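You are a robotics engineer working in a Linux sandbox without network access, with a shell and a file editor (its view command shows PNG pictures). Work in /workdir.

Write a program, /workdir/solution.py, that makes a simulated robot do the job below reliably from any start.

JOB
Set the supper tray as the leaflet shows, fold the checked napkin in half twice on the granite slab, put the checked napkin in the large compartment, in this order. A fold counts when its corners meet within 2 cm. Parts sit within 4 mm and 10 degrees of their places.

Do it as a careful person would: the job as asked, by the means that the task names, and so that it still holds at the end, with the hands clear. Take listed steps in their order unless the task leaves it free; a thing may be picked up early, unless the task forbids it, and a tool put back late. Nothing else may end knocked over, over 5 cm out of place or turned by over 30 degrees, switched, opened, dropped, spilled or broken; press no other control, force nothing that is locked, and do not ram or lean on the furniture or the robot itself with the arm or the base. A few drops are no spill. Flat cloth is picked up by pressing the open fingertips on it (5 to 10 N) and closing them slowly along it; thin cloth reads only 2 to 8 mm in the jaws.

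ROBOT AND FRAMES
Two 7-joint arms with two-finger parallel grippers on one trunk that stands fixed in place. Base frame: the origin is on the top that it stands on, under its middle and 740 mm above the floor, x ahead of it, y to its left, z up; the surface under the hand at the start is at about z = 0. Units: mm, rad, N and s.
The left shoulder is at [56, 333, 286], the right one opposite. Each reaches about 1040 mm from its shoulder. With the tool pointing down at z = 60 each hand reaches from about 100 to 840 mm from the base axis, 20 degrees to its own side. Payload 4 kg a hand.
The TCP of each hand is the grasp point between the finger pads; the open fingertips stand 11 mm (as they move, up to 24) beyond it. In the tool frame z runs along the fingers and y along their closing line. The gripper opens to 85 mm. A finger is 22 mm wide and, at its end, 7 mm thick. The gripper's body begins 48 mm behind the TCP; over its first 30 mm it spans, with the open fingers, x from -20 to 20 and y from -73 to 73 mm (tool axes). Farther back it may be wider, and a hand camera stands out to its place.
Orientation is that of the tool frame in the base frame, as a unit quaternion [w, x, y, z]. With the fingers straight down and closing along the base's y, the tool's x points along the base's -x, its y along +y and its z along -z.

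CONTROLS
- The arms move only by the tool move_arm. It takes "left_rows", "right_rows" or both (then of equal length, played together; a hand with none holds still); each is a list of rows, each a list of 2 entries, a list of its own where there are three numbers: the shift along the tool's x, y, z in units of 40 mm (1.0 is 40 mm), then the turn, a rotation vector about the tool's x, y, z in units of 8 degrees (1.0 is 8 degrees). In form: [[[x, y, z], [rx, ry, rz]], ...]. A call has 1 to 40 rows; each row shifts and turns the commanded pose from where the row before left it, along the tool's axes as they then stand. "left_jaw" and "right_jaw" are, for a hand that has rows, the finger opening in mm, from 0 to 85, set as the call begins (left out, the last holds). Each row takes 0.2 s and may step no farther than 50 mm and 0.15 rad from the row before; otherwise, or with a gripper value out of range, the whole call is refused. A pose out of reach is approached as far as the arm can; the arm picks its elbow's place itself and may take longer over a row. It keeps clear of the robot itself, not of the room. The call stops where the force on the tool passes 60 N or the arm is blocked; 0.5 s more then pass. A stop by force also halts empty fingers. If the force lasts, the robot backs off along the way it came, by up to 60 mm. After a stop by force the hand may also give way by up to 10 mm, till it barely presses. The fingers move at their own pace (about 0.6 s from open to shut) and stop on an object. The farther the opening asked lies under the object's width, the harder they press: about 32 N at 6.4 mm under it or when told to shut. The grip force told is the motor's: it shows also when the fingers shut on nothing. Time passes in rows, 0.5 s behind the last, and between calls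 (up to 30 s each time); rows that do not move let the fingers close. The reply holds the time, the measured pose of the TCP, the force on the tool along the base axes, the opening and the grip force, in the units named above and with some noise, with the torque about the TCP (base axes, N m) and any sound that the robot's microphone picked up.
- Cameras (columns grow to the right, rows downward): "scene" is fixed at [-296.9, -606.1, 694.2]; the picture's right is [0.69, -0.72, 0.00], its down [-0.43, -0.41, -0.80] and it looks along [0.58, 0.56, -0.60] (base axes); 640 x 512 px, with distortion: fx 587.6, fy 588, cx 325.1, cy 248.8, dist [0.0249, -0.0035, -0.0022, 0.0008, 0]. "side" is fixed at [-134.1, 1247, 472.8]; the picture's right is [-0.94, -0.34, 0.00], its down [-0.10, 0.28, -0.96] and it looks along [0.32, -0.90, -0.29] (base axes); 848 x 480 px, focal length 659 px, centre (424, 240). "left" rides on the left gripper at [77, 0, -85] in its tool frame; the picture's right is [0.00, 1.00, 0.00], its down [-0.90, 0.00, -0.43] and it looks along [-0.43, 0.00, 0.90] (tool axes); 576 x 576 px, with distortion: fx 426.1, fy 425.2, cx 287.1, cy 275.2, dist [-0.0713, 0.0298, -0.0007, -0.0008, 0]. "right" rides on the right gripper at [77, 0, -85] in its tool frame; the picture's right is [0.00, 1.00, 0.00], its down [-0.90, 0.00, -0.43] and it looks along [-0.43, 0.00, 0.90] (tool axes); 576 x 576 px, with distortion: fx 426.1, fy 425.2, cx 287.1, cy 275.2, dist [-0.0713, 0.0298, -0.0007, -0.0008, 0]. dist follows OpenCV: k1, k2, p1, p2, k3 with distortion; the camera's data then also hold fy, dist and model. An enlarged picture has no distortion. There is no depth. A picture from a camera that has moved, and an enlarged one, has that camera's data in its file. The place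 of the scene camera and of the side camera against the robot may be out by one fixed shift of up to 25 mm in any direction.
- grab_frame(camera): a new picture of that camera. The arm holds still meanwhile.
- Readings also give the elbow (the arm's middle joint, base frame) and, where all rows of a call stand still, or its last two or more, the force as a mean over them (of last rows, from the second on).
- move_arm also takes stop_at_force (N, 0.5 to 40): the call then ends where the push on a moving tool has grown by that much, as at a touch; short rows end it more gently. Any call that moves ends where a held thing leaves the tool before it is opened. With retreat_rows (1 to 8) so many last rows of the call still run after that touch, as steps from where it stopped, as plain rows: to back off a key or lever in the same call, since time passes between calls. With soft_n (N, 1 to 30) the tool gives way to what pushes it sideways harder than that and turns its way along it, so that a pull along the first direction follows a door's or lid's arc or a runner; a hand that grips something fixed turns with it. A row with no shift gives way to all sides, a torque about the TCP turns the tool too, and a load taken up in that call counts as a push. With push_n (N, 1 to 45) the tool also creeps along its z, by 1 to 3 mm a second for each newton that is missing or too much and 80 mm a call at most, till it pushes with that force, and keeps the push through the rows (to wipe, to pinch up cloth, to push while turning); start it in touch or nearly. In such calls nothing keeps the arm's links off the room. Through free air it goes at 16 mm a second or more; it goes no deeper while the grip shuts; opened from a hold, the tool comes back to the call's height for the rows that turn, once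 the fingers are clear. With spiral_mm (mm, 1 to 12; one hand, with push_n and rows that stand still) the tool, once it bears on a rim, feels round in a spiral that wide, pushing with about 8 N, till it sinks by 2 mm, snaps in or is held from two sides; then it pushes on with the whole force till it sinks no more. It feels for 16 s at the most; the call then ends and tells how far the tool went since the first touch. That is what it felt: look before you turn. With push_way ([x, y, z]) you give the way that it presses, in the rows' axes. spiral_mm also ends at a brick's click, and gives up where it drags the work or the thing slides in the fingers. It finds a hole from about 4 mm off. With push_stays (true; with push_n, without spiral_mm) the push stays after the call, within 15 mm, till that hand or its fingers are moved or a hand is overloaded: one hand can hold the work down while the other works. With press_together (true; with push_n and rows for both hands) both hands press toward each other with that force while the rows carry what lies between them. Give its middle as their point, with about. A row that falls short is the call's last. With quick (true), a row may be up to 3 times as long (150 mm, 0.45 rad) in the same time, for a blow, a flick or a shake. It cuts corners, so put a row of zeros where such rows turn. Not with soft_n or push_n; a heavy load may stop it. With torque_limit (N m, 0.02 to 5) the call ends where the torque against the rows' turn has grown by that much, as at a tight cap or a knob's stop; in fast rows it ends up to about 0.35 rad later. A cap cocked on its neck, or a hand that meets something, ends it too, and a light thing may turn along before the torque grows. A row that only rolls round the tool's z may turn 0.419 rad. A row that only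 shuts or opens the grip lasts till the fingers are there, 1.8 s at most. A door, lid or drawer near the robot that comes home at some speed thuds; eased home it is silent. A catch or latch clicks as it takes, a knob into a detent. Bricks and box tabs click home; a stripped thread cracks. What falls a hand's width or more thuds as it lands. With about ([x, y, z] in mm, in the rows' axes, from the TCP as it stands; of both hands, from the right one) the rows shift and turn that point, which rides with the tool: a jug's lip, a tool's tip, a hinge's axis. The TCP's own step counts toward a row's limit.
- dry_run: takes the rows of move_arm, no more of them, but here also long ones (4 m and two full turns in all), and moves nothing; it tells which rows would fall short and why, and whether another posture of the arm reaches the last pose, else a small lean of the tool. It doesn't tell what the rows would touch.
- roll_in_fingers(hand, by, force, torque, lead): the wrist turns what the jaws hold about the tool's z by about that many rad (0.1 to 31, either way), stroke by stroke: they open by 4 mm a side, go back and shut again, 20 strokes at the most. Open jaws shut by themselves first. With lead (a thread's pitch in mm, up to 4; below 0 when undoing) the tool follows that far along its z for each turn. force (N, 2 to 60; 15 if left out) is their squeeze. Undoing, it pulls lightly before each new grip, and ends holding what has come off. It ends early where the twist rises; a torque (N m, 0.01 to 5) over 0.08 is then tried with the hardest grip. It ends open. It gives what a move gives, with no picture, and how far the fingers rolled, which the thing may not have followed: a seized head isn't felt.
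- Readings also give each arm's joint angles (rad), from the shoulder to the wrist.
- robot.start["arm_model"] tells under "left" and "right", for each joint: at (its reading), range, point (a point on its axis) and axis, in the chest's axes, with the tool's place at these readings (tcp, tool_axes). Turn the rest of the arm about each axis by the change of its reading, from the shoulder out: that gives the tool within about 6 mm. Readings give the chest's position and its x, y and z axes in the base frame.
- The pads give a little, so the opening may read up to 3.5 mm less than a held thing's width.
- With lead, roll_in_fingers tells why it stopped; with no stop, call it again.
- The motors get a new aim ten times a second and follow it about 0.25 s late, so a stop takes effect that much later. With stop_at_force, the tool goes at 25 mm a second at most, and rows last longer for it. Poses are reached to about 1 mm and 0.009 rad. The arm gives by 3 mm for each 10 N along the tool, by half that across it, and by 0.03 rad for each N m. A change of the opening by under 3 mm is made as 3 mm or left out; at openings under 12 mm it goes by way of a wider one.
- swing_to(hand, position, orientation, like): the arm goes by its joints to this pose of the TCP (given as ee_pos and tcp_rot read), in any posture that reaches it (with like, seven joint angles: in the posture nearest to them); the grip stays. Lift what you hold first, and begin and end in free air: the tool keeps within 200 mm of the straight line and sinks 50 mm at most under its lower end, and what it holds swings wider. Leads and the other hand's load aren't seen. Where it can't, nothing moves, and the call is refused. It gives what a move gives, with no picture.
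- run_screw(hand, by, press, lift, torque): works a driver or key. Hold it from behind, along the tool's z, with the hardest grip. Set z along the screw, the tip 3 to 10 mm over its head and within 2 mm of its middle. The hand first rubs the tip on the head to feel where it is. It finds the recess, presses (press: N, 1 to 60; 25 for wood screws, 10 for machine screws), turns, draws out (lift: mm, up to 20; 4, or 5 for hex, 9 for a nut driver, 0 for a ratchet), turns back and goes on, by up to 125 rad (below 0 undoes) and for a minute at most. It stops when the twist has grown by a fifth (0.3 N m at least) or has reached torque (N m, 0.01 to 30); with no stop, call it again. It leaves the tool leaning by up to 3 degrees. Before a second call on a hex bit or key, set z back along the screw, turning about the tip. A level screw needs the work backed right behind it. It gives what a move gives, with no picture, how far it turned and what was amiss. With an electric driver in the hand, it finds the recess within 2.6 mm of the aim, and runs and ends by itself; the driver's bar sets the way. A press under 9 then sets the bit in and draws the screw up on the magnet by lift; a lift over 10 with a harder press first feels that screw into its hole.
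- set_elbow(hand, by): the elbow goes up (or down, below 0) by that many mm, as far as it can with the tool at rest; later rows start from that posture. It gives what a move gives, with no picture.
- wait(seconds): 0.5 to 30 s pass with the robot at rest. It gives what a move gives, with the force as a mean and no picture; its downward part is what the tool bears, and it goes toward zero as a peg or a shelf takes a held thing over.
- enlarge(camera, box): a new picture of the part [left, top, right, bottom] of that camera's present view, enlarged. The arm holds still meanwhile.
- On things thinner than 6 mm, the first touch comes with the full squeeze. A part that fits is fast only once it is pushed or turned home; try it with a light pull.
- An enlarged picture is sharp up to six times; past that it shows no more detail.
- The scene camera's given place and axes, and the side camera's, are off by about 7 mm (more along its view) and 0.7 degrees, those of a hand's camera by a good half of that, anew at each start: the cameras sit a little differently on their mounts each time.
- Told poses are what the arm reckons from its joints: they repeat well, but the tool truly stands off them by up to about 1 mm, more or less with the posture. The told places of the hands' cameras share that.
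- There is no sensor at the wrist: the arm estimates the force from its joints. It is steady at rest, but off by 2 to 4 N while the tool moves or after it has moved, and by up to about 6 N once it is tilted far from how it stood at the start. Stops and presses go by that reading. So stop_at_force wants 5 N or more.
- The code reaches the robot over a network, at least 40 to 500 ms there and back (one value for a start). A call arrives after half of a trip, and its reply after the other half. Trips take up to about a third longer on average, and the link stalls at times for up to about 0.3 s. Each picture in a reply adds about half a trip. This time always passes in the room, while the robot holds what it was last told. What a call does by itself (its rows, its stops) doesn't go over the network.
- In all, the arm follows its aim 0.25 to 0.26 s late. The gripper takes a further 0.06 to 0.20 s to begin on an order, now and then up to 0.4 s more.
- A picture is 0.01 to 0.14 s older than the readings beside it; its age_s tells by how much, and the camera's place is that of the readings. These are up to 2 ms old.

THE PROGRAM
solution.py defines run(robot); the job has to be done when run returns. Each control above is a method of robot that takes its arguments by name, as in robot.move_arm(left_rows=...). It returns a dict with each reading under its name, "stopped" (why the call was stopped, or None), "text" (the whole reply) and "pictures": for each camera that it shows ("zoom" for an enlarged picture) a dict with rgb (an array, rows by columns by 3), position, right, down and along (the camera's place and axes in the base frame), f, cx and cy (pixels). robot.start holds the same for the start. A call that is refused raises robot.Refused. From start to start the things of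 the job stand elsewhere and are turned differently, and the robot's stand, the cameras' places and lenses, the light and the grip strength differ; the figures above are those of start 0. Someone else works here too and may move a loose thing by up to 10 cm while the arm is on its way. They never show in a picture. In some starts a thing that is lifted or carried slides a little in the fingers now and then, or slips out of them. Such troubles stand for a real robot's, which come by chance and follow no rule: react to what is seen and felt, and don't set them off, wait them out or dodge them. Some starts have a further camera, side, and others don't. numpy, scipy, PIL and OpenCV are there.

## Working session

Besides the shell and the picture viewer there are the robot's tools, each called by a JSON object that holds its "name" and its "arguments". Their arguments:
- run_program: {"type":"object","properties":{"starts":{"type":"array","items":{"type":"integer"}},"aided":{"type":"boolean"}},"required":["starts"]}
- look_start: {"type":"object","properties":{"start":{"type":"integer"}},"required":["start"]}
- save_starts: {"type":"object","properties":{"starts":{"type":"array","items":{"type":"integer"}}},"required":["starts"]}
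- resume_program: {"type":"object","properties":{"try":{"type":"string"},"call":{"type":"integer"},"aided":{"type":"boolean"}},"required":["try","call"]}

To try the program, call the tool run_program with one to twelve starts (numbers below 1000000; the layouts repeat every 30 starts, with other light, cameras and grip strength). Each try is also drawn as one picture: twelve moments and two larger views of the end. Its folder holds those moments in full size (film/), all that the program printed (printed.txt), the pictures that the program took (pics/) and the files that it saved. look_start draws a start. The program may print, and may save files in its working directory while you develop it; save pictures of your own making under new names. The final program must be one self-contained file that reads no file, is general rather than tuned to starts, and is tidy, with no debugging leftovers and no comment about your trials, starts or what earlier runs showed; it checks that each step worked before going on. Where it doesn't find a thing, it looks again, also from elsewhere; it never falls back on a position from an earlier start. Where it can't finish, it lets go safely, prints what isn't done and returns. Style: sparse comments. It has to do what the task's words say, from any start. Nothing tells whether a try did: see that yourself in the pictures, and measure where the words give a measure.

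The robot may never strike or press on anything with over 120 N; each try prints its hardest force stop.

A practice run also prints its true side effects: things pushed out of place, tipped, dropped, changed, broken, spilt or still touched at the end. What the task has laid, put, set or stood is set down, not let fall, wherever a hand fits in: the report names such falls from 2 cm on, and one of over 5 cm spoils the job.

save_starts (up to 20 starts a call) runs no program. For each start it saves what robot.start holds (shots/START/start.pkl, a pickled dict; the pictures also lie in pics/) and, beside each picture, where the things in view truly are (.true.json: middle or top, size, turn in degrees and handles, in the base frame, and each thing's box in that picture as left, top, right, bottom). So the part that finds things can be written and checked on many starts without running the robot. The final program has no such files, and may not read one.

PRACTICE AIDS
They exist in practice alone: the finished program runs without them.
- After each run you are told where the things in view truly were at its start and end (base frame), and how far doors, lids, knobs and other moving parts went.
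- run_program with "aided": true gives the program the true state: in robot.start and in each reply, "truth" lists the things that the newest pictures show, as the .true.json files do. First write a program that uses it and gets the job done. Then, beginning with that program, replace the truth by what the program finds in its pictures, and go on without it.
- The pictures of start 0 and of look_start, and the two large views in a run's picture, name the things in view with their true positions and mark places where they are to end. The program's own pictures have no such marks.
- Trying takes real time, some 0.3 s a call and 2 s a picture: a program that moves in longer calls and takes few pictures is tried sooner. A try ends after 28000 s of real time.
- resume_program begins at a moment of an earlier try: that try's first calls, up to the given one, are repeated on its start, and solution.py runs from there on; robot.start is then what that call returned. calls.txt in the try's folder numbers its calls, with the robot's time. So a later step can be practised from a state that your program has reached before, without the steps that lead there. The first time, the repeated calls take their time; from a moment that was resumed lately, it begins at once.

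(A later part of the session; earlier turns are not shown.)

{"name": "run_program", "arguments": {"starts": [3241,3271,3301,3331,3361,3391,3421,3451,3481,3511,3541,3571], "aided": true}}

```text
start 3241: the program ran to its end; ended at 61 s after 23 calls; force stops 0; side effects: none; picture: runs/017_start3241/film.png
truly, at the start (base frame, mm): soup cup middle [119.0, -215.0, 34.0], turned -61.0 degrees; soup cup cover middle [304.0, -238.0, 17.0], turned -103.0 degrees; salt pot middle [503.0, -54.0, 27.0], turned 155.0 degrees; pepper pot middle [505.0, -152.0, 27.0], turned -71.0 degrees; relish dish middle [434.0, -202.0, 16.0], turned -82.0 degrees; beech soup spoon middle [233.0, -122.0, 7.0], turned -121.0 degrees; checked napkin middle [371.0, -806.0, 8.0], its own corners [[209.0, -634.0, 9.0], [202.0, -958.0, 9.0], [525.0, -972.0, 9.0], [532.0, -648.0, 9.0]], 100% lying open; granite slab top [371.0, -806.0, 8.0], turned -91.0 degrees; large compartment top [301.0, -404.0, 6.0], turned -91.0 degrees; supper tray middle [357.0, -435.0, 9.0], turned -91.0 degrees; empanada middle [422.0, 59.0, 23.0], turned -88.0 degrees; leaflet middle [646.0, -390.0, 133.0], turned -91.0 degrees; empanada middle [340.0, 60.0, 23.0], turned -97.0 degrees; walnut board middle [340.0, 60.0, 6.0], turned -91.0 degrees; empanada middle [258.0, 61.0, 23.0], turned -86.0 degrees; white pizza box inner wall middle [352.0, 198.0, 2.0], turned to 0.0 degrees (shut 90.0, open 0.0)
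truly, at the end (base frame, mm): soup cup middle [119.0, -215.0, 34.0], turned -61.0 degrees; soup cup cover middle [304.0, -238.0, 17.0], turned -103.0 degrees; salt pot middle [503.0, -54.0, 27.0], turned 155.0 degrees; pepper pot middle [505.0, -152.0, 27.0], turned -71.0 degrees; relish dish middle [434.0, -202.0, 16.0], turned -82.0 degrees; beech soup spoon middle [233.0, -122.0, 7.0], turned -121.0 degrees; checked napkin middle [362.0, -740.0, 12.0], its own corners [[196.0, -656.0, 9.0], [203.0, -662.0, 18.0], [498.0, -765.0, 9.0], [520.0, -659.0, 9.0]], 51% lying open; granite slab top [371.0, -806.0, 8.0], turned -91.0 degrees; large compartment top [301.0, -404.0, 6.0], turned -91.0 degrees; white pizza box lid middle [358.0, 609.0, 2.0], turned to 0.0 degrees (shut 90.0, open 0.0); white pizza box left lid wing middle [252.0, 614.0, 2.0], turned to 0.0 degrees (shut 90.0, open 0.0); white pizza box back wall middle [356.0, 494.0, 2.0], turned to -0.0 degrees (shut 90.0, open 0.0); white pizza box right lid wing middle [464.0, 611.0, 2.0], turned to 0.0 degrees (shut 90.0, open 0.0); white pizza box right back ear middle [472.0, 491.0, 2.0], turned to 0.0 degrees (shut 90.0, open 0.0); white pizza box middle [355.0, 373.0, 2.0], turned -1.0 degrees
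truly, parts that move: white pizza box inner wall turns from 90 (shut) to 0 (open) degrees: 0 at the start, 0 to 0 on the way, 0 at the end; white pizza box lid turns from 90 (shut) to 0 (open) degrees: 0 at the start, 0 to 0 on the way, 0 at the end; white pizza box left lid wing turns from 90 (shut) to 0 (open) degrees: 0 at the start, 0 to 0 on the way, 0 at the end; white pizza box back wall turns from 90 (shut) to 0 (open) degrees: -0 at the start, -0 to -0 on the way, -0 at the end; white pizza box right lid wing turns from 90 (shut) to 0 (open) degrees: 0 at the start, 0 to 0 on the way, 0 at the end; white pizza box right back ear turns from 90 (shut) to 0 (open) degrees: 0 at the start, 0 to 0 on the way, 0 at the end

start 3271: the program ran to its end; ended at 48 s after 17 calls; force stops 0; side effects: supper napkin is still touched; picture: runs/017_start3271/film.png
truly, at the start (base frame, mm): soup cup middle [119.0, -215.0, 34.0], turned -61.0 degrees; soup cup cover middle [304.0, -238.0, 17.0], turned -103.0 degrees; salt pot middle [503.0, -54.0, 27.0], turned 155.0 degrees; pepper pot middle [505.0, -152.0, 27.0], turned -71.0 degrees; relish dish middle [434.0, -202.0, 16.0], turned -82.0 degrees; beech soup spoon middle [233.0, -122.0, 7.0], turned -121.0 degrees; checked napkin middle [371.0, -806.0, 8.0], its own corners [[209.0, -634.0, 9.0], [202.0, -958.0, 9.0], [525.0, -972.0, 9.0], [532.0, -648.0, 9.0]], 100% lying open; granite slab top [371.0, -806.0, 8.0], turned -91.0 degrees; large compartment top [301.0, -404.0, 6.0], turned -91.0 degrees; leaflet middle [646.0, -390.0, 133.0], turned -91.0 degrees; supper tray middle [357.0, -435.0, 9.0], turned -91.0 degrees; empanada middle [422.0, 59.0, 23.0], turned -88.0 degrees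; empanada middle [340.0, 60.0, 23.0], turned -97.0 degrees; walnut board middle [340.0, 60.0, 6.0], turned -91.0 degrees; white pizza box right front ear middle [468.0, 249.0, 2.0], turned to -0.0 degrees (shut 90.0, open 0.0); empanada middle [258.0, 61.0, 23.0], turned -86.0 degrees
truly, at the end (base frame, mm): soup cup middle [119.0, -215.0, 34.0], turned -61.0 degrees; soup cup cover middle [304.0, -238.0, 17.0], turned -103.0 degrees; salt pot middle [503.0, -54.0, 27.0], turned 155.0 degrees; pepper pot middle [505.0, -152.0, 27.0], turned -71.0 degrees; relish dish middle [434.0, -202.0, 16.0], turned -82.0 degrees; beech soup spoon middle [233.0, -122.0, 7.0], turned -121.0 degrees; checked napkin middle [367.0, -811.0, 8.0], its own corners [[205.0, -641.0, 9.0], [204.0, -962.0, 9.0], [516.0, -978.0, 9.0], [529.0, -655.0, 9.0]], 100% lying open; granite slab top [371.0, -806.0, 8.0], turned -91.0 degrees; large compartment top [301.0, -404.0, 6.0], turned -91.0 degrees; white pizza box lid middle [358.0, 609.0, 2.0], turned to 0.0 degrees (shut 90.0, open 0.0); white pizza box lid flap middle [360.0, 720.0, 2.0], turned to 0.0 degrees (shut 90.0, open 0.0); white pizza box back wall middle [356.0, 494.0, 2.0], turned to -0.0 degrees (shut 90.0, open 0.0); white pizza box right lid wing middle [464.0, 611.0, 2.0], turned to 0.0 degrees (shut 90.0, open 0.0); white pizza box right back ear middle [472.0, 491.0, 2.0], turned to 0.0 degrees (shut 90.0, open 0.0); white pizza box middle [355.0, 373.0, 2.0], turned -1.0 degrees
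truly, parts that move: white pizza box right front ear turns from 90 (shut) to 0 (open) degrees: -0 at the start, -0 to -0 on the way, -0 at the end; white pizza box lid turns from 90 (shut) to 0 (open) degrees: 0 at the start, 0 to 0 on the way, 0 at the end; white pizza box lid flap turns from 90 (shut) to 0 (open) degrees: 0 at the start, 0 to 0 on the way, 0 at the end; white pizza box back wall turns from 90 (shut) to 0 (open) degrees: -0 at the start, -0 to -0 on the way, -0 at the end; white pizza box right lid wing turns from 90 (shut) to 0 (open) degrees: 0 at the start, 0 to 0 on the way, 0 at the end; white pizza box right back ear turns from 90 (shut) to 0 (open) degrees: 0 at the start, 0 to 0 on the way, 0 at the end

start 3301: the program ran to its end; ended at 52 s after 20 calls; force stops 0; side effects: supper napkin is still touched; picture: runs/017_start3301/film.png
truly, at the start (base frame, mm): soup cup middle [119.0, -215.0, 34.0], turned -61.0 degrees; soup cup cover middle [304.0, -238.0, 17.0], turned -103.0 degrees; salt pot middle [503.0, -54.0, 27.0], turned 155.0 degrees; pepper pot middle [505.0, -152.0, 27.0], turned -71.0 degrees; relish dish middle [434.0, -202.0, 16.0], turned -82.0 degrees; beech soup spoon middle [233.0, -122.0, 7.0], turned -121.0 degrees; checked napkin middle [371.0, -806.0, 8.0], its own corners [[209.0, -634.0, 9.0], [202.0, -958.0, 9.0], [525.0, -972.0, 9.0], [532.0, -648.0, 9.0]], 100% lying open; granite slab top [371.0, -806.0, 8.0], turned -91.0 degrees; large compartment top [301.0, -404.0, 6.0], turned -91.0 degrees; leaflet middle [646.0, -390.0, 133.0], turned -91.0 degrees; empanada middle [422.0, 59.0, 23.0], turned -88.0 degrees; supper tray middle [357.0, -435.0, 9.0], turned -91.0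 degrees; empanada middle [340.0, 60.0, 23.0], turned -97.0 degrees; walnut board middle [340.0, 60.0, 6.0], turned -91.0 degrees; empanada middle [258.0, 61.0, 23.0], turned -86.0 degrees; white pizza box inner wall middle [352.0, 198.0, 2.0], turned to 0.0 degrees (shut 90.0, open 0.0)
truly, at the end (base frame, mm): soup cup middle [119.0, -215.0, 34.0], turned -61.0 degrees; soup cup cover middle [304.0, -238.0, 17.0], turned -103.0 degrees; salt pot middle [503.0, -54.0, 27.0], turned 155.0 degrees; pepper pot middle [505.0, -152.0, 27.0], turned -71.0 degrees; relish dish middle [434.0, -202.0, 16.0], turned -82.0 degrees; beech soup spoon middle [233.0, -122.0, 7.0], turned -121.0 degrees; checked napkin middle [370.0, -811.0, 8.0], its own corners [[205.0, -643.0, 9.0], [203.0, -966.0, 9.0], [525.0, -974.0, 9.0], [527.0, -650.0, 9.0]], 100% lying open; granite slab top [371.0, -806.0, 8.0], turned -91.0 degrees; large compartment top [301.0, -404.0, 6.0], turned -91.0 degrees
truly, parts that move: white pizza box inner wall turns from 90 (shut) to 0 (open) degrees: 0 at the start, 0 to 0 on the way, 0 at the end

start 3331: the program ran to its end; ended at 71 s after 26 calls; force stops 0; side effects: none; picture: runs/017_start3331/film.png
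truly, at the start (base frame, mm): soup cup middle [119.0, -215.0, 34.0], turned -61.0 degrees; soup cup cover middle [304.0, -238.0, 17.0], turned -103.0 degrees; salt pot middle [503.0, -54.0, 27.0], turned 155.0 degrees; pepper pot middle [505.0, -152.0, 27.0], turned -71.0 degrees; relish dish middle [434.0, -202.0, 16.0], turned -82.0 degrees; beech soup spoon middle [233.0, -122.0, 7.0], turned -121.0 degrees; checked napkin middle [371.0, -806.0, 8.0], its own corners [[209.0, -634.0, 9.0], [202.0, -958.0, 9.0], [525.0, -972.0, 9.0], [532.0, -648.0, 9.0]], 100% lying open; granite slab top [371.0, -806.0, 8.0], turned -91.0 degrees; large compartment top [301.0, -404.0, 6.0], turned -91.0 degrees; supper tray middle [357.0, -435.0, 9.0], turned -91.0 degrees; leaflet middle [646.0, -390.0, 133.0], turned -91.0 degrees; empanada middle [340.0, 60.0, 23.0], turned -97.0 degrees; empanada middle [422.0, 59.0, 23.0], turned -88.0 degrees; walnut board middle [340.0, 60.0, 6.0], turned -91.0 degrees; empanada middle [258.0, 61.0, 23.0], turned -86.0 degrees; white pizza box inner wall middle [352.0, 198.0, 2.0], turned to 0.0 degrees (shut 90.0, open 0.0)
truly, at the end (base frame, mm): soup cup middle [119.0, -215.0, 34.0], turned -61.0 degrees; soup cup cover middle [304.0, -238.0, 17.0], turned -103.0 degrees; salt pot middle [503.0, -54.0, 27.0], turned 155.0 degrees; pepper pot middle [505.0, -152.0, 27.0], turned -71.0 degrees; relish dish middle [434.0, -202.0, 16.0], turned -82.0 degrees; beech soup spoon middle [233.0, -122.0, 7.0], turned -121.0 degrees; checked napkin middle [357.0, -734.0, 13.0], its own corners [[199.0, -643.0, 9.0], [251.0, -731.0, 10.0], [495.0, -760.0, 9.0], [522.0, -664.0, 9.0]], 48% lying open; granite slab top [371.0, -806.0,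 8.0], turned -91.0 degrees; large compartment top [301.0, -404.0, 6.0], turned -91.0 degrees; white pizza box lid middle [358.0, 609.0, 2.0], turned to 0.0 degrees (shut 90.0, open 0.0); white pizza box left lid wing middle [252.0, 614.0, 2.0], turned to 0.0 degrees (shut 90.0, open 0.0); white pizza box lid flap middle [360.0, 720.0, 2.0], turned to 0.0 degrees (shut 90.0, open 0.0); white pizza box back wall middle [356.0, 494.0, 2.0], turned to -0.0 degrees (shut 90.0, open 0.0); white pizza box left back ear middle [241.0, 495.0, 2.0], turned to 0.0 degrees (shut 90.0, open 0.0); white pizza box right back ear middle [472.0, 491.0, 2.0], turned to 0.0 degrees (shut 90.0, open 0.0); white pizza box middle [355.0, 373.0, 2.0], turned -1.0 degrees
truly, parts that move: white pizza box inner wall turns from 90 (shut) to 0 (open) degrees: 0 at the start, 0 to 0 on the way, 0 at the end; white pizza box lid turns from 90 (shut) to 0 (open) degrees: 0 at the start, 0 to 0 on the way, 0 at the end; white pizza box left lid wing turns from 90 (shut) to 0 (open) degrees: 0 at the start, 0 to 0 on the way, 0 at the end; white pizza box lid flap turns from 90 (shut) to 0 (open) degrees: 0 at the start, 0 to 0 on the way, 0 at the end; white pizza box back wall turns from 90 (shut) to 0 (open) degrees: -0 at the start, -0 to -0 on the way, -0 at the end; white pizza box left back ear turns from 90 (shut) to 0 (open) degrees: 0 at the start, 0 to 0 on the way, 0 at the end; white pizza box left side turns from 90 (shut) to 0 (open) degrees: 0 at the start, 0 to 0 on the way, 0 at the end; white pizza box right back ear turns from 90 (shut) to 0 (open) degrees: 0 at the start, 0 to 0 on the way, 0 at the end

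start 3361: the program ran to its end; ended at 68 s after 26 calls; force stops 0; side effects: none; picture: runs/017_start3361/film.png
truly, at the start (base frame, mm): soup cup middle [119.0, -215.0, 34.0], turned -61.0 degrees; soup cup cover middle [304.0, -238.0, 17.0], turned -103.0 degrees; salt pot middle [503.0, -54.0, 27.0], turned 155.0 degrees; pepper pot middle [505.0, -152.0, 27.0], turned -71.0 degrees; relish dish middle [434.0, -202.0, 16.0], turned -82.0 degrees; beech soup spoon middle [233.0, -122.0, 7.0], turned -121.0 degrees; checked napkin middle [371.0, -806.0, 8.0], its own corners [[209.0, -634.0, 9.0], [202.0, -958.0, 9.0], [525.0, -972.0, 9.0], [532.0, -648.0, 9.0]], 100% lying open; granite slab top [371.0, -806.0, 8.0], turned -91.0 degrees; large compartment top [301.0, -404.0, 6.0], turned -91.0 degrees; empanada middle [422.0, 59.0, 23.0], turned -88.0 degrees; leaflet middle [646.0, -390.0, 133.0], turned -91.0 degrees; empanada middle [340.0, 60.0, 23.0], turned -97.0 degrees; walnut board middle [340.0, 60.0, 6.0], turned -91.0 degrees; supper tray middle [357.0, -435.0, 9.0], turned -91.0 degrees; empanada middle [258.0, 61.0, 23.0], turned -86.0 degrees; white pizza box inner wall middle [352.0, 198.0, 2.0], turned to 0.0 degrees (shut 90.0, open 0.0)
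truly, at the end (base frame, mm): soup cup middle [119.0, -215.0, 34.0], turned -61.0 degrees; soup cup cover middle [304.0, -238.0, 17.0], turned -103.0 degrees; salt pot middle [503.0, -54.0, 27.0], turned 155.0 degrees; pepper pot middle [505.0, -152.0, 27.0], turned -71.0 degrees; relish dish middle [434.0, -202.0, 16.0], turned -82.0 degrees; beech soup spoon middle [233.0, -122.0, 7.0], turned -121.0 degrees; checked napkin middle [362.0, -737.0, 12.0], its own corners [[198.0, -653.0, 9.0], [202.0, -661.0, 21.0], [496.0, -761.0, 9.0], [521.0, -658.0, 9.0]], 51% lying open; granite slab top [371.0, -806.0, 8.0], turned -91.0 degrees; large compartment top [301.0, -404.0, 6.0], turned -91.0 degrees
truly, parts that move: white pizza box inner wall turns from 90 (shut) to 0 (open) degrees: 0 at the start, 0 to 0 on the way, 0 at the end

start 3391: the program ran to its end; ended at 49 s after 18 calls; force stops 0; side effects: supper napkin is still touched; picture: runs/017_start3391/film.png
truly, at the start (base frame, mm): soup cup middle [119.0, -215.0, 34.0], turned -61.0 degrees; soup cup cover middle [304.0, -238.0, 17.0], turned -103.0 degrees; salt pot middle [503.0, -54.0, 27.0], turned 155.0 degrees; pepper pot middle [505.0, -152.0, 27.0], turned -71.0 degrees; relish dish middle [434.0, -202.0, 16.0], turned -82.0 degrees; beech soup spoon middle [233.0, -122.0, 7.0], turned -121.0 degrees; checked napkin middle [371.0, -806.0, 8.0], its own corners [[209.0, -634.0, 9.0], [202.0, -958.0, 9.0], [525.0, -972.0, 9.0], [532.0, -648.0, 9.0]], 100% lying open; granite slab top [371.0, -806.0, 8.0], turned -91.0 degrees; large compartment top [301.0, -404.0, 6.0], turned -91.0 degrees; leaflet middle [646.0, -390.0, 133.0], turned -91.0 degrees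; supper tray middle [357.0, -435.0, 9.0], turned -91.0 degrees; empanada middle [422.0, 59.0, 23.0], turned -88.0 degrees; empanada middle [340.0, 60.0, 23.0], turned -97.0 degrees; walnut board middle [340.0, 60.0, 6.0], turned -91.0 degrees; empanada middle [258.0, 61.0, 23.0], turned -86.0 degrees; white pizza box inner wall middle [352.0, 198.0, 2.0], turned to 0.0 degrees (shut 90.0, open 0.0)
truly, at the end (base frame, mm): soup cup middle [119.0, -215.0, 34.0], turned -61.0 degrees; soup cup cover middle [304.0, -238.0, 17.0], turned -103.0 degrees; salt pot middle [503.0, -54.0, 27.0], turned 155.0 degrees; pepper pot middle [505.0, -152.0, 27.0], turned -71.0 degrees; relish dish middle [434.0, -202.0, 16.0], turned -82.0 degrees; beech soup spoon middle [233.0, -122.0, 7.0], turned -121.0 degrees; checked napkin middle [370.0, -810.0, 8.0], its own corners [[206.0, -640.0, 9.0], [203.0, -963.0, 9.0], [525.0, -973.0, 9.0], [529.0, -650.0, 9.0]], 100% lying open; granite slab top [371.0, -806.0, 8.0], turned -91.0 degrees; large compartment top [301.0, -404.0, 6.0], turned -91.0 degrees; white pizza box lid middle [358.0, 609.0, 2.0], turned to 0.0 degrees (shut 90.0, open 0.0); white pizza box left lid wing middle [252.0, 614.0, 2.0], turned to 0.0 degrees (shut 90.0, open 0.0); white pizza box lid flap middle [360.0, 720.0, 2.0], turned to 0.0 degrees (shut 90.0, open 0.0); white pizza box back wall middle [356.0, 494.0, 2.0], turned to -0.0 degrees (shut 90.0, open 0.0); white pizza box right lid wing middle [464.0, 611.0, 2.0], turned to 0.0 degrees (shut 90.0, open 0.0); white pizza box left back ear middle [241.0, 495.0, 2.0], turned to 0.0 degrees (shut 90.0, open 0.0); white pizza box right back ear middle [472.0, 491.0, 2.0], turned to 0.0 degrees (shut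 90.0, open 0.0)
truly, parts that move: white pizza box inner wall turns from 90 (shut) to 0 (open) degrees: 0 at the start, 0 to 0 on the way, 0 at the end; white pizza box lid turns from 90 (shut) to 0 (open) degrees: 0 at the start, 0 to 0 on the way, 0 at the end; white pizza box left lid wing turns from 90 (shut) to 0 (open) degrees: 0 at the start, 0 to 0 on the way, 0 at the end; white pizza box lid flap turns from 90 (shut) to 0 (open) degrees: 0 at the start, 0 to 0 on the way, 0 at the end; white pizza box back wall turns from 90 (shut) to 0 (open) degrees: -0 at the start, -0 to -0 on the way, -0 at the end; white pizza box left back ear turns from 90 (shut) to 0 (open) degrees: 0 at the start, 0 to 0 on the way, 0 at the end; white pizza box left side turns from 90 (shut) to 0 (open) degrees: 0 at the start, 0 to 0 on the way, 0 at the end; white pizza box right lid wing turns from 90 (shut) to 0 (open) degrees: 0 at the start, 0 to 0 on the way, 0 at the end

start 3421: the program ran to its end; ended at 40 s after 17 calls; force stops 0; side effects: supper napkin is still touched; picture: runs/017_start3421/film.png
truly, at the start (base frame, mm): soup cup middle [119.0, -215.0, 34.0], turned -61.0 degrees; soup cup cover middle [304.0, -238.0, 17.0], turned -103.0 degrees; salt pot middle [503.0, -54.0, 27.0], turned 155.0 degrees; pepper pot middle [505.0, -152.0, 27.0], turned -71.0 degrees; relish dish middle [434.0, -202.0, 16.0], turned -82.0 degrees; beech soup spoon middle [233.0, -122.0, 7.0], turned -121.0 degrees; checked napkin middle [371.0, -806.0, 8.0], its own corners [[209.0, -634.0, 9.0], [202.0, -958.0, 9.0], [525.0, -972.0, 9.0], [532.0, -648.0, 9.0]], 100% lying open; granite slab top [371.0, -806.0, 8.0], turned -91.0 degrees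; large compartment top [301.0, -404.0, 6.0], turned -91.0 degrees; empanada middle [422.0, 59.0, 23.0], turned -88.0 degrees; supper tray middle [357.0, -435.0, 9.0], turned -91.0 degrees; empanada middle [340.0, 60.0, 23.0], turned -97.0 degrees; leaflet middle [646.0, -390.0, 133.0], turned -91.0 degrees; walnut board middle [340.0, 60.0, 6.0], turned -91.0 degrees; empanada middle [258.0, 61.0, 23.0], turned -86.0 degrees; white pizza box right front ear middle [468.0, 249.0, 2.0], turned to -0.0 degrees (shut 90.0, open 0.0)
truly, at the end (base frame, mm): soup cup middle [119.0, -215.0, 34.0], turned -61.0 degrees; soup cup cover middle [304.0, -238.0, 17.0], turned -103.0 degrees; salt pot middle [503.0, -54.0, 27.0], turned 155.0 degrees; pepper pot middle [505.0, -152.0, 27.0], turned -71.0 degrees; relish dish middle [434.0, -202.0, 16.0], turned -82.0 degrees; beech soup spoon middle [233.0, -122.0, 7.0], turned -121.0 degrees; checked napkin middle [370.0, -810.0, 8.0], its own corners [[205.0, -641.0, 9.0], [203.0, -965.0, 9.0], [525.0, -973.0, 9.0], [528.0, -650.0, 9.0]], 100% lying open; granite slab top [371.0, -806.0, 8.0], turned -91.0 degrees; large compartment top [301.0, -404.0, 6.0], turned -91.0 degrees; white pizza box lid middle [358.0, 609.0, 2.0], turned to 0.0 degrees (shut 90.0, open 0.0); white pizza box left lid wing middle [252.0, 614.0, 2.0], turned to 0.0 degrees (shut 90.0, open 0.0); white pizza box lid flap middle [360.0, 720.0, 2.0], turned to 0.0 degrees (shut 90.0, open 0.0); white pizza box back wall middle [356.0, 494.0, 2.0], turned to -0.0 degrees (shut 90.0, open 0.0); white pizza box right lid wing middle [464.0, 611.0, 2.0], turned to 0.0 degrees (shut 90.0, open 0.0); white pizza box left back ear middle [241.0, 495.0,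 2.0], turned to 0.0 degrees (shut 90.0, open 0.0); white pizza box right back ear middle [472.0, 491.0, 2.0], turned to 0.0 degrees (shut 90.0, open 0.0)
truly, parts that move: white pizza box right front ear turns from 90 (shut) to 0 (open) degrees: -0 at the start, -0 to -0 on the way, -0 at the end; white pizza box lid turns from 90 (shut) to 0 (open) degrees: 0 at the start, 0 to 0 on the way, 0 at the end; white pizza box left lid wing turns from 90 (shut) to 0 (open) degrees: 0 at the start, 0 to 0 on the way, 0 at the end; white pizza box lid flap turns from 90 (shut) to 0 (open) degrees: 0 at the start, 0 to 0 on the way, 0 at the end; white pizza box back wall turns from 90 (shut) to 0 (open) degrees: -0 at the start, -0 to -0 on the way, -0 at the end; white pizza box right lid wing turns from 90 (shut) to 0 (open) degrees: 0 at the start, 0 to 0 on the way, 0 at the end; white pizza box left back ear turns from 90 (shut) to 0 (open) degrees: 0 at the start, 0 to 0 on the way, 0 at the end; white pizza box right back ear turns from 90 (shut) to 0 (open) degrees: 0 at the start, 0 to 0 on the way, 0 at the end

start 3451: the program ran to its end; ended at 50 s after 20 calls; force stops 0; side effects: supper napkin is still touched; picture: runs/017_start3451/film.png
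truly, at the start (base frame, mm): soup cup middle [119.0, -215.0, 34.0], turned -61.0 degrees; soup cup cover middle [304.0, -238.0, 17.0], turned -103.0 degrees; salt pot middle [503.0, -54.0, 27.0], turned 155.0 degrees; pepper pot middle [505.0, -152.0, 27.0], turned -71.0 degrees; relish dish middle [434.0, -202.0, 16.0], turned -82.0 degrees; beech soup spoon middle [233.0, -122.0, 7.0], turned -121.0 degrees; checked napkin middle [371.0, -806.0, 8.0], its own corners [[209.0, -634.0, 9.0], [202.0, -958.0, 9.0], [525.0, -972.0, 9.0], [532.0, -648.0, 9.0]], 100% lying open; granite slab top [371.0, -806.0, 8.0], turned -91.0 degrees; large compartment top [301.0, -404.0, 6.0], turned -91.0 degrees; empanada middle [340.0, 60.0, 23.0], turned -97.0 degrees; empanada middle [422.0, 59.0, 23.0], turned -88.0 degrees; walnut board middle [340.0, 60.0, 6.0], turned -91.0 degrees; empanada middle [258.0, 61.0, 23.0], turned -86.0 degrees; supper tray middle [357.0, -435.0, 9.0], turned -91.0 degrees; leaflet middle [646.0, -390.0, 133.0], turned -91.0 degrees; white pizza box inner wall middle [352.0, 198.0, 2.0], turned to 0.0 degrees (shut 90.0, open 0.0)
truly, at the end (base frame, mm): soup cup middle [119.0, -215.0, 34.0], turned -61.0 degrees; soup cup cover middle [304.0, -238.0, 17.0], turned -103.0 degrees; salt pot middle [503.0, -54.0, 27.0], turned 155.0 degrees; pepper pot middle [505.0, -152.0, 27.0], turned -71.0 degrees; relish dish middle [434.0, -202.0, 16.0], turned -82.0 degrees; beech soup spoon middle [233.0, -122.0, 7.0], turned -121.0 degrees; checked napkin middle [369.0, -813.0, 8.0], its own corners [[204.0, -645.0, 9.0], [203.0, -966.0, 9.0], [524.0, -976.0, 9.0], [526.0, -652.0, 9.0]], 100% lying open; granite slab top [371.0, -806.0, 8.0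], turned -91.0 degrees; large compartment top [301.0, -404.0, 6.0], turned -91.0 degrees; white pizza box lid middle [358.0, 609.0, 2.0], turned to 0.0 degrees (shut 90.0, open 0.0); white pizza box lid flap middle [360.0, 720.0, 2.0], turned to 0.0 degrees (shut 90.0, open 0.0); white pizza box back wall middle [356.0, 494.0, 2.0], turned to -0.0 degrees (shut 90.0, open 0.0); white pizza box middle [355.0, 373.0, 2.0], turned -1.0 degrees; white pizza box left side middle [239.0, 375.0, 2.0], turned to 0.0 degrees (shut 90.0, open 0.0)
truly, parts that move: white pizza box inner wall turns from 90 (shut) to 0 (open) degrees: 0 at the start, 0 to 0 on the way, 0 at the end; white pizza box lid turns from 90 (shut) to 0 (open) degrees: 0 at the start, 0 to 0 on the way, 0 at the end; white pizza box lid flap turns from 90 (shut) to 0 (open) degrees: 0 at the start, 0 to 0 on the way, 0 at the end; white pizza box back wall turns from 90 (shut) to 0 (open) degrees: -0 at the start, -0 to -0 on the way, -0 at the end; white pizza box left side turns from 90 (shut) to 0 (open) degrees: 0 at the start, 0 to 0 on the way, 0 at the end

start 3481: the program ran to its end; ended at 46 s after 17 calls; force stops 0; side effects: supper napkin is still touched; picture: runs/017_start3481/film.png
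truly, at the start (base frame, mm): soup cup middle [119.0, -215.0, 34.0], turned -61.0 degrees; soup cup cover middle [304.0, -238.0, 17.0], turned -103.0 degrees; salt pot middle [503.0, -54.0, 27.0], turned 155.0 degrees; pepper pot middle [505.0, -152.0, 27.0], turned -71.0 degrees; relish dish middle [434.0, -202.0, 16.0], turned -82.0 degrees; beech soup spoon middle [233.0, -122.0, 7.0], turned -121.0 degrees; checked napkin middle [371.0, -806.0, 8.0], its own corners [[209.0, -634.0, 9.0], [202.0, -958.0, 9.0], [525.0, -972.0, 9.0], [532.0, -648.0, 9.0]], 100% lying open; granite slab top [371.0, -806.0, 8.0], turned -91.0 degrees; large compartment top [301.0, -404.0, 6.0], turned -91.0 degrees; supper tray middle [357.0, -435.0, 9.0], turned -91.0 degrees; leaflet middle [646.0, -390.0, 133.0], turned -91.0 degrees; empanada middle [422.0, 59.0, 23.0], turned -88.0 degrees; empanada middle [340.0, 60.0, 23.0], turned -97.0 degrees; walnut board middle [340.0, 60.0, 6.0], turned -91.0 degrees; empanada middle [258.0, 61.0, 23.0], turned -86.0 degrees; white pizza box right front ear middle [468.0, 249.0, 2.0], turned to -0.0 degrees (shut 90.0, open 0.0)
truly, at the end (base frame, mm): soup cup middle [119.0, -215.0, 34.0], turned -61.0 degrees; soup cup cover middle [304.0, -238.0, 17.0], turned -103.0 degrees; salt pot middle [503.0, -54.0, 27.0], turned 155.0 degrees; pepper pot middle [505.0, -152.0, 27.0], turned -71.0 degrees; relish dish middle [434.0, -202.0, 16.0], turned -82.0 degrees; beech soup spoon middle [233.0, -122.0, 7.0], turned -121.0 degrees; checked napkin middle [370.0, -810.0, 8.0], its own corners [[204.0, -643.0, 9.0], [205.0, -961.0, 9.0], [524.0, -974.0, 9.0], [527.0, -650.0, 9.0]], 100% lying open; granite slab top [371.0, -806.0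, 8.0], turned -91.0 degrees; large compartment top [301.0, -404.0, 6.0], turned -91.0 degrees; white pizza box lid middle [358.0, 609.0, 2.0], turned to 0.0 degrees (shut 90.0, open 0.0); white pizza box left lid wing middle [252.0, 614.0, 2.0], turned to 0.0 degrees (shut 90.0, open 0.0); white pizza box lid flap middle [360.0, 720.0, 2.0], turned to 0.0 degrees (shut 90.0, open 0.0); white pizza box back wall middle [356.0, 494.0, 2.0], turned to -0.0 degrees (shut 90.0, open 0.0); white pizza box right lid wing middle [464.0, 611.0, 2.0], turned to 0.0 degrees (shut 90.0, open 0.0); white pizza box left back ear middle [241.0, 495.0, 2.0], turned to 0.0 degrees (shut 90.0, open 0.0); white pizza box right back ear middle [472.0, 491.0, 2.0], turned to 0.0 degrees (shut 90.0, open 0.0)
truly, parts that move: white pizza box right front ear turns from 90 (shut) to 0 (open) degrees: -0 at the start, -0 to -0 on the way, -0 at the end; white pizza box lid turns from 90 (shut) to 0 (open) degrees: 0 at the start, 0 to 0 on the way, 0 at the end; white pizza box left lid wing turns from 90 (shut) to 0 (open) degrees: 0 at the start, 0 to 0 on the way, 0 at the end; white pizza box lid flap turns from 90 (shut) to 0 (open) degrees: 0 at the start, 0 to 0 on the way, 0 at the end; white pizza box back wall turns from 90 (shut) to 0 (open) degrees: -0 at the start, -0 to -0 on the way, -0 at the end; white pizza box right lid wing turns from 90 (shut) to 0 (open) degrees: 0 at the start, 0 to 0 on the way, 0 at the end; white pizza box left back ear turns from 90 (shut) to 0 (open) degrees: 0 at the start, 0 to 0 on the way, 0 at the end; white pizza box right back ear turns from 90 (shut) to 0 (open) degrees: 0 at the start, 0 to 0 on the way, 0 at the end

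start 3511: the program ran to its end; ended at 50 s after 17 calls; force stops 0; side effects: supper napkin is still touched; picture: runs/017_start3511/film.png
truly, at the start (base frame, mm): soup cup middle [119.0, -215.0, 34.0], turned -61.0 degrees; soup cup cover middle [304.0, -238.0, 17.0], turned -103.0 degrees; salt pot middle [503.0, -54.0, 27.0], turned 155.0 degrees; pepper pot middle [505.0, -152.0, 27.0], turned -71.0 degrees; relish dish middle [434.0, -202.0, 16.0], turned -82.0 degrees; beech soup spoon middle [233.0, -122.0, 7.0], turned -121.0 degrees; checked napkin middle [371.0, -806.0, 8.0], its own corners [[209.0, -634.0, 9.0], [202.0, -958.0, 9.0], [525.0, -972.0, 9.0], [532.0, -648.0, 9.0]], 100% lying open; granite slab top [371.0, -806.0, 8.0], turned -91.0 degrees; large compartment top [301.0, -404.0, 6.0], turned -91.0 degrees; empanada middle [422.0, 59.0, 23.0], turned -88.0 degrees; supper tray middle [357.0, -435.0, 9.0], turned -91.0 degrees; empanada middle [340.0, 60.0, 23.0], turned -97.0 degrees; walnut board middle [340.0, 60.0, 6.0], turned -91.0 degrees; leaflet middle [646.0, -390.0, 133.0], turned -91.0 degrees; empanada middle [258.0, 61.0, 23.0], turned -86.0 degrees; white pizza box right front ear middle [468.0, 249.0, 2.0], turned to -0.0 degrees (shut 90.0, open 0.0)
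truly, at the end (base frame, mm): soup cup middle [119.0, -215.0, 34.0], turned -61.0 degrees; soup cup cover middle [304.0, -238.0, 17.0], turned -103.0 degrees; salt pot middle [503.0, -54.0, 27.0], turned 155.0 degrees; pepper pot middle [505.0, -152.0, 27.0], turned -71.0 degrees; relish dish middle [434.0, -202.0, 16.0], turned -82.0 degrees; beech soup spoon middle [233.0, -122.0, 7.0], turned -121.0 degrees; checked napkin middle [362.0, -816.0, 9.0], its own corners [[202.0, -645.0, 9.0], [200.0, -963.0, 9.0], [506.0, -985.0, 9.0], [525.0, -662.0, 9.0]], 100% lying open; granite slab top [371.0, -806.0, 8.0], turned -91.0 degrees; large compartment top [301.0, -404.0, 6.0], turned -91.0 degrees; white pizza box lid middle [358.0, 609.0, 2.0], turned to 0.0 degrees (shut 90.0, open 0.0); white pizza box lid flap middle [360.0, 720.0, 2.0], turned to 0.0 degrees (shut 90.0, open 0.0); white pizza box back wall middle [356.0, 494.0, 2.0], turned to -0.0 degrees (shut 90.0, open 0.0); white pizza box right lid wing middle [464.0, 611.0, 2.0], turned to 0.0 degrees (shut 90.0, open 0.0); white pizza box right back ear middle [472.0, 491.0, 2.0], turned to 0.0 degrees (shut 90.0, open 0.0); white pizza box middle [355.0, 373.0, 2.0], turned -1.0 degrees
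truly, parts that move: white pizza box right front ear turns from 90 (shut) to 0 (open) degrees: -0 at the start, -0 to -0 on the way, -0 at the end; white pizza box lid turns from 90 (shut) to 0 (open) degrees: 0 at the start, 0 to 0 on the way, 0 at the end; white pizza box lid flap turns from 90 (shut) to 0 (open) degrees: 0 at the start, 0 to 0 on the way, 0 at the end; white pizza box back wall turns from 90 (shut) to 0 (open) degrees: -0 at the start, -0 to -0 on the way, -0 at the end; white pizza box right lid wing turns from 90 (shut) to 0 (open) degrees: 0 at the start, 0 to 0 on the way, 0 at the end; white pizza box right back ear turns from 90 (shut) to 0 (open) degrees: 0 at the start, 0 to 0 on the way, 0 at the end

start 3541: the program ran to its end; ended at 40 s after 16 calls; force stops 0; side effects: supper napkin is still touched; picture: runs/017_start3541/film.png
truly, at the start (base frame, mm): soup cup middle [119.0, -215.0, 34.0], turned -61.0 degrees; soup cup cover middle [304.0, -238.0, 17.0], turned -103.0 degrees; salt pot middle [503.0, -54.0, 27.0], turned 155.0 degrees; pepper pot middle [505.0, -152.0, 27.0], turned -71.0 degrees; relish dish middle [434.0, -202.0, 16.0], turned -82.0 degrees; beech soup spoon middle [233.0, -122.0, 7.0], turned -121.0 degrees; checked napkin middle [371.0, -806.0, 8.0], its own corners [[209.0, -634.0, 9.0], [202.0, -958.0, 9.0], [525.0, -972.0, 9.0], [532.0, -648.0, 9.0]], 100% lying open; granite slab top [371.0, -806.0, 8.0], turned -91.0 degrees; large compartment top [301.0, -404.0, 6.0], turned -91.0 degrees; empanada middle [340.0, 60.0, 23.0], turned -97.0 degrees; empanada middle [422.0, 59.0, 23.0], turned -88.0 degrees; walnut board middle [340.0, 60.0, 6.0], turned -91.0 degrees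; empanada middle [258.0, 61.0, 23.0], turned -86.0 degrees; supper tray middle [357.0, -435.0, 9.0], turned -91.0 degrees; leaflet middle [646.0, -390.0, 133.0], turned -91.0 degrees; white pizza box inner wall middle [352.0, 198.0, 2.0], turned to 0.0 degrees (shut 90.0, open 0.0)
truly, at the end (base frame, mm): soup cup middle [119.0, -215.0, 34.0], turned -61.0 degrees; soup cup cover middle [304.0, -238.0, 17.0], turned -103.0 degrees; salt pot middle [503.0, -54.0, 27.0], turned 155.0 degrees; pepper pot middle [505.0, -152.0, 27.0], turned -71.0 degrees; relish dish middle [434.0, -202.0, 16.0], turned -82.0 degrees; beech soup spoon middle [233.0, -122.0, 7.0], turned -121.0 degrees; checked napkin middle [369.0, -811.0, 8.0], its own corners [[205.0, -642.0, 9.0], [203.0, -965.0, 9.0], [525.0, -974.0, 9.0], [527.0, -650.0, 9.0]], 100% lying open; large compartment top [301.0, -404.0, 6.0], turned -91.0 degrees; white pizza box lid middle [358.0, 609.0, 2.0], turned to 0.0 degrees (shut 90.0, open 0.0); white pizza box left lid wing middle [252.0, 614.0, 2.0], turned to 0.0 degrees (shut 90.0, open 0.0); white pizza box back wall middle [356.0, 494.0, 2.0], turned to -0.0 degrees (shut 90.0, open 0.0); white pizza box left back ear middle [241.0, 495.0, 2.0], turned to 0.0 degrees (shut 90.0, open 0.0); white pizza box right back ear middle [472.0, 491.0, 2.0], turned to 0.0 degrees (shut 90.0, open 0.0); white pizza box middle [355.0, 373.0, 2.0], turned -1.0 degrees; white pizza box left side middle [239.0, 375.0, 2.0], turned to 0.0 degrees (shut 90.0, open 0.0)
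truly, parts that move: white pizza box inner wall turns from 90 (shut) to 0 (open) degrees: 0 at the start, 0 to 0 on the way, 0 at the end; white pizza box lid turns from 90 (shut) to 0 (open) degrees: 0 at the start, 0 to 0 on the way, 0 at the end; white pizza box left lid wing turns from 90 (shut) to 0 (open) degrees: 0 at the start, 0 to 0 on the way, 0 at the end; white pizza box back wall turns from 90 (shut) to 0 (open) degrees: -0 at the start, -0 to -0 on the way, -0 at the end; white pizza box left back ear turns from 90 (shut) to 0 (open) degrees: 0 at the start, 0 to 0 on the way, 0 at the end; white pizza box right back ear turns from 90 (shut) to 0 (open) degrees: 0 at the start, 0 to 0 on the way, 0 at the end; white pizza box left side turns from 90 (shut) to 0 (open) degrees: 0 at the start, 0 to 0 on the way, 0 at the end

start 3571: the program ran to its end; ended at 42 s after 17 calls; force stops 0; side effects: supper napkin is still touched; picture: runs/017_start3571/film.png
truly, at the start (base frame, mm): soup cup middle [119.0, -215.0, 34.0], turned -61.0 degrees; soup cup cover middle [304.0, -238.0, 17.0], turned -103.0 degrees; salt pot middle [503.0, -54.0, 27.0], turned 155.0 degrees; pepper pot middle [505.0, -152.0, 27.0], turned -71.0 degrees; relish dish middle [434.0, -202.0, 16.0], turned -82.0 degrees; beech soup spoon middle [233.0, -122.0, 7.0], turned -121.0 degrees; checked napkin middle [371.0, -806.0, 8.0], its own corners [[209.0, -634.0, 9.0], [202.0, -958.0, 9.0], [525.0, -972.0, 9.0], [532.0, -648.0, 9.0]], 100% lying open; granite slab top [371.0, -806.0, 8.0], turned -91.0 degrees; large compartment top [301.0, -404.0, 6.0], turned -91.0 degrees; leaflet middle [646.0, -390.0, 133.0], turned -91.0 degrees;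 supper tray middle [357.0, -435.0, 9.0], turned -91.0 degrees; empanada middle [422.0, 59.0, 23.0], turned -88.0 degrees; empanada middle [340.0, 60.0, 23.0], turned -97.0 degrees; walnut board middle [340.0, 60.0, 6.0], turned -91.0 degrees; empanada middle [258.0, 61.0, 23.0], turned -86.0 degrees; white pizza box right front ear middle [468.0, 249.0, 2.0], turned to -0.0 degrees (shut 90.0, open 0.0)
truly, at the end (base frame, mm): soup cup middle [119.0, -215.0, 34.0], turned -61.0 degrees; soup cup cover middle [304.0, -238.0, 17.0], turned -103.0 degrees; salt pot middle [503.0, -54.0, 27.0], turned 155.0 degrees; pepper pot middle [505.0, -152.0, 27.0], turned -71.0 degrees; relish dish middle [434.0, -202.0, 16.0], turned -82.0 degrees; beech soup spoon middle [233.0, -122.0, 7.0], turned -121.0 degrees; checked napkin middle [369.0, -814.0, 8.0], its own corners [[202.0, -647.0, 9.0], [204.0, -968.0, 9.0], [525.0, -975.0, 9.0], [525.0, -651.0, 9.0]], 100% lying open; large compartment top [301.0, -404.0, 6.0], turned -91.0 degrees; white pizza box lid middle [358.0, 609.0, 2.0], turned to 0.0 degrees (shut 90.0, open 0.0); white pizza box left lid wing middle [252.0, 614.0, 2.0], turned to 0.0 degrees (shut 90.0, open 0.0); white pizza box lid flap middle [360.0, 720.0, 2.0], turned to 0.0 degrees (shut 90.0, open 0.0); white pizza box back wall middle [356.0, 494.0, 2.0], turned to -0.0 degrees (shut 90.0, open 0.0); white pizza box right lid wing middle [464.0, 611.0, 2.0], turned to 0.0 degrees (shut 90.0, open 0.0); white pizza box left back ear middle [241.0, 495.0, 2.0], turned to 0.0 degrees (shut 90.0, open 0.0); white pizza box right back ear middle [472.0, 491.0, 2.0], turned to 0.0 degrees (shut 90.0, open 0.0); white pizza box middle [355.0, 373.0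, 2.0], turned -1.0 degrees
truly, parts that move: white pizza box right front ear turns from 90 (shut) to 0 (open) degrees: -0 at the start, -0 to -0 on the way, -0 at the end; white pizza box lid turns from 90 (shut) to 0 (open) degrees: 0 at the start, 0 to 0 on the way, 0 at the end; white pizza box lid flap turns from 90 (shut) to 0 (open) degrees: 0 at the start, 0 to 0 on the way, 0 at the end; white pizza box back wall turns from 90 (shut) to 0 (open) degrees: -0 at the start, -0 to -0 on the way, -0 at the end; white pizza box right lid wing turns from 90 (shut) to 0 (open) degrees: 0 at the start, 0 to 0 on the way, 0 at the end; white pizza box right back ear turns from 90 (shut) to 0 (open) degrees: 0 at the start, 0 to 0 on the way, 0 at the end; white pizza box left side turns from 90 (shut) to 0 (open) degrees: 0 at the start, 0 to 0 on the way, 0 at the end; white pizza box left lid wing turns from 90 (shut) to 0 (open) degrees: 0 at the start, 0 to 0 on the way, 0 at the end
```

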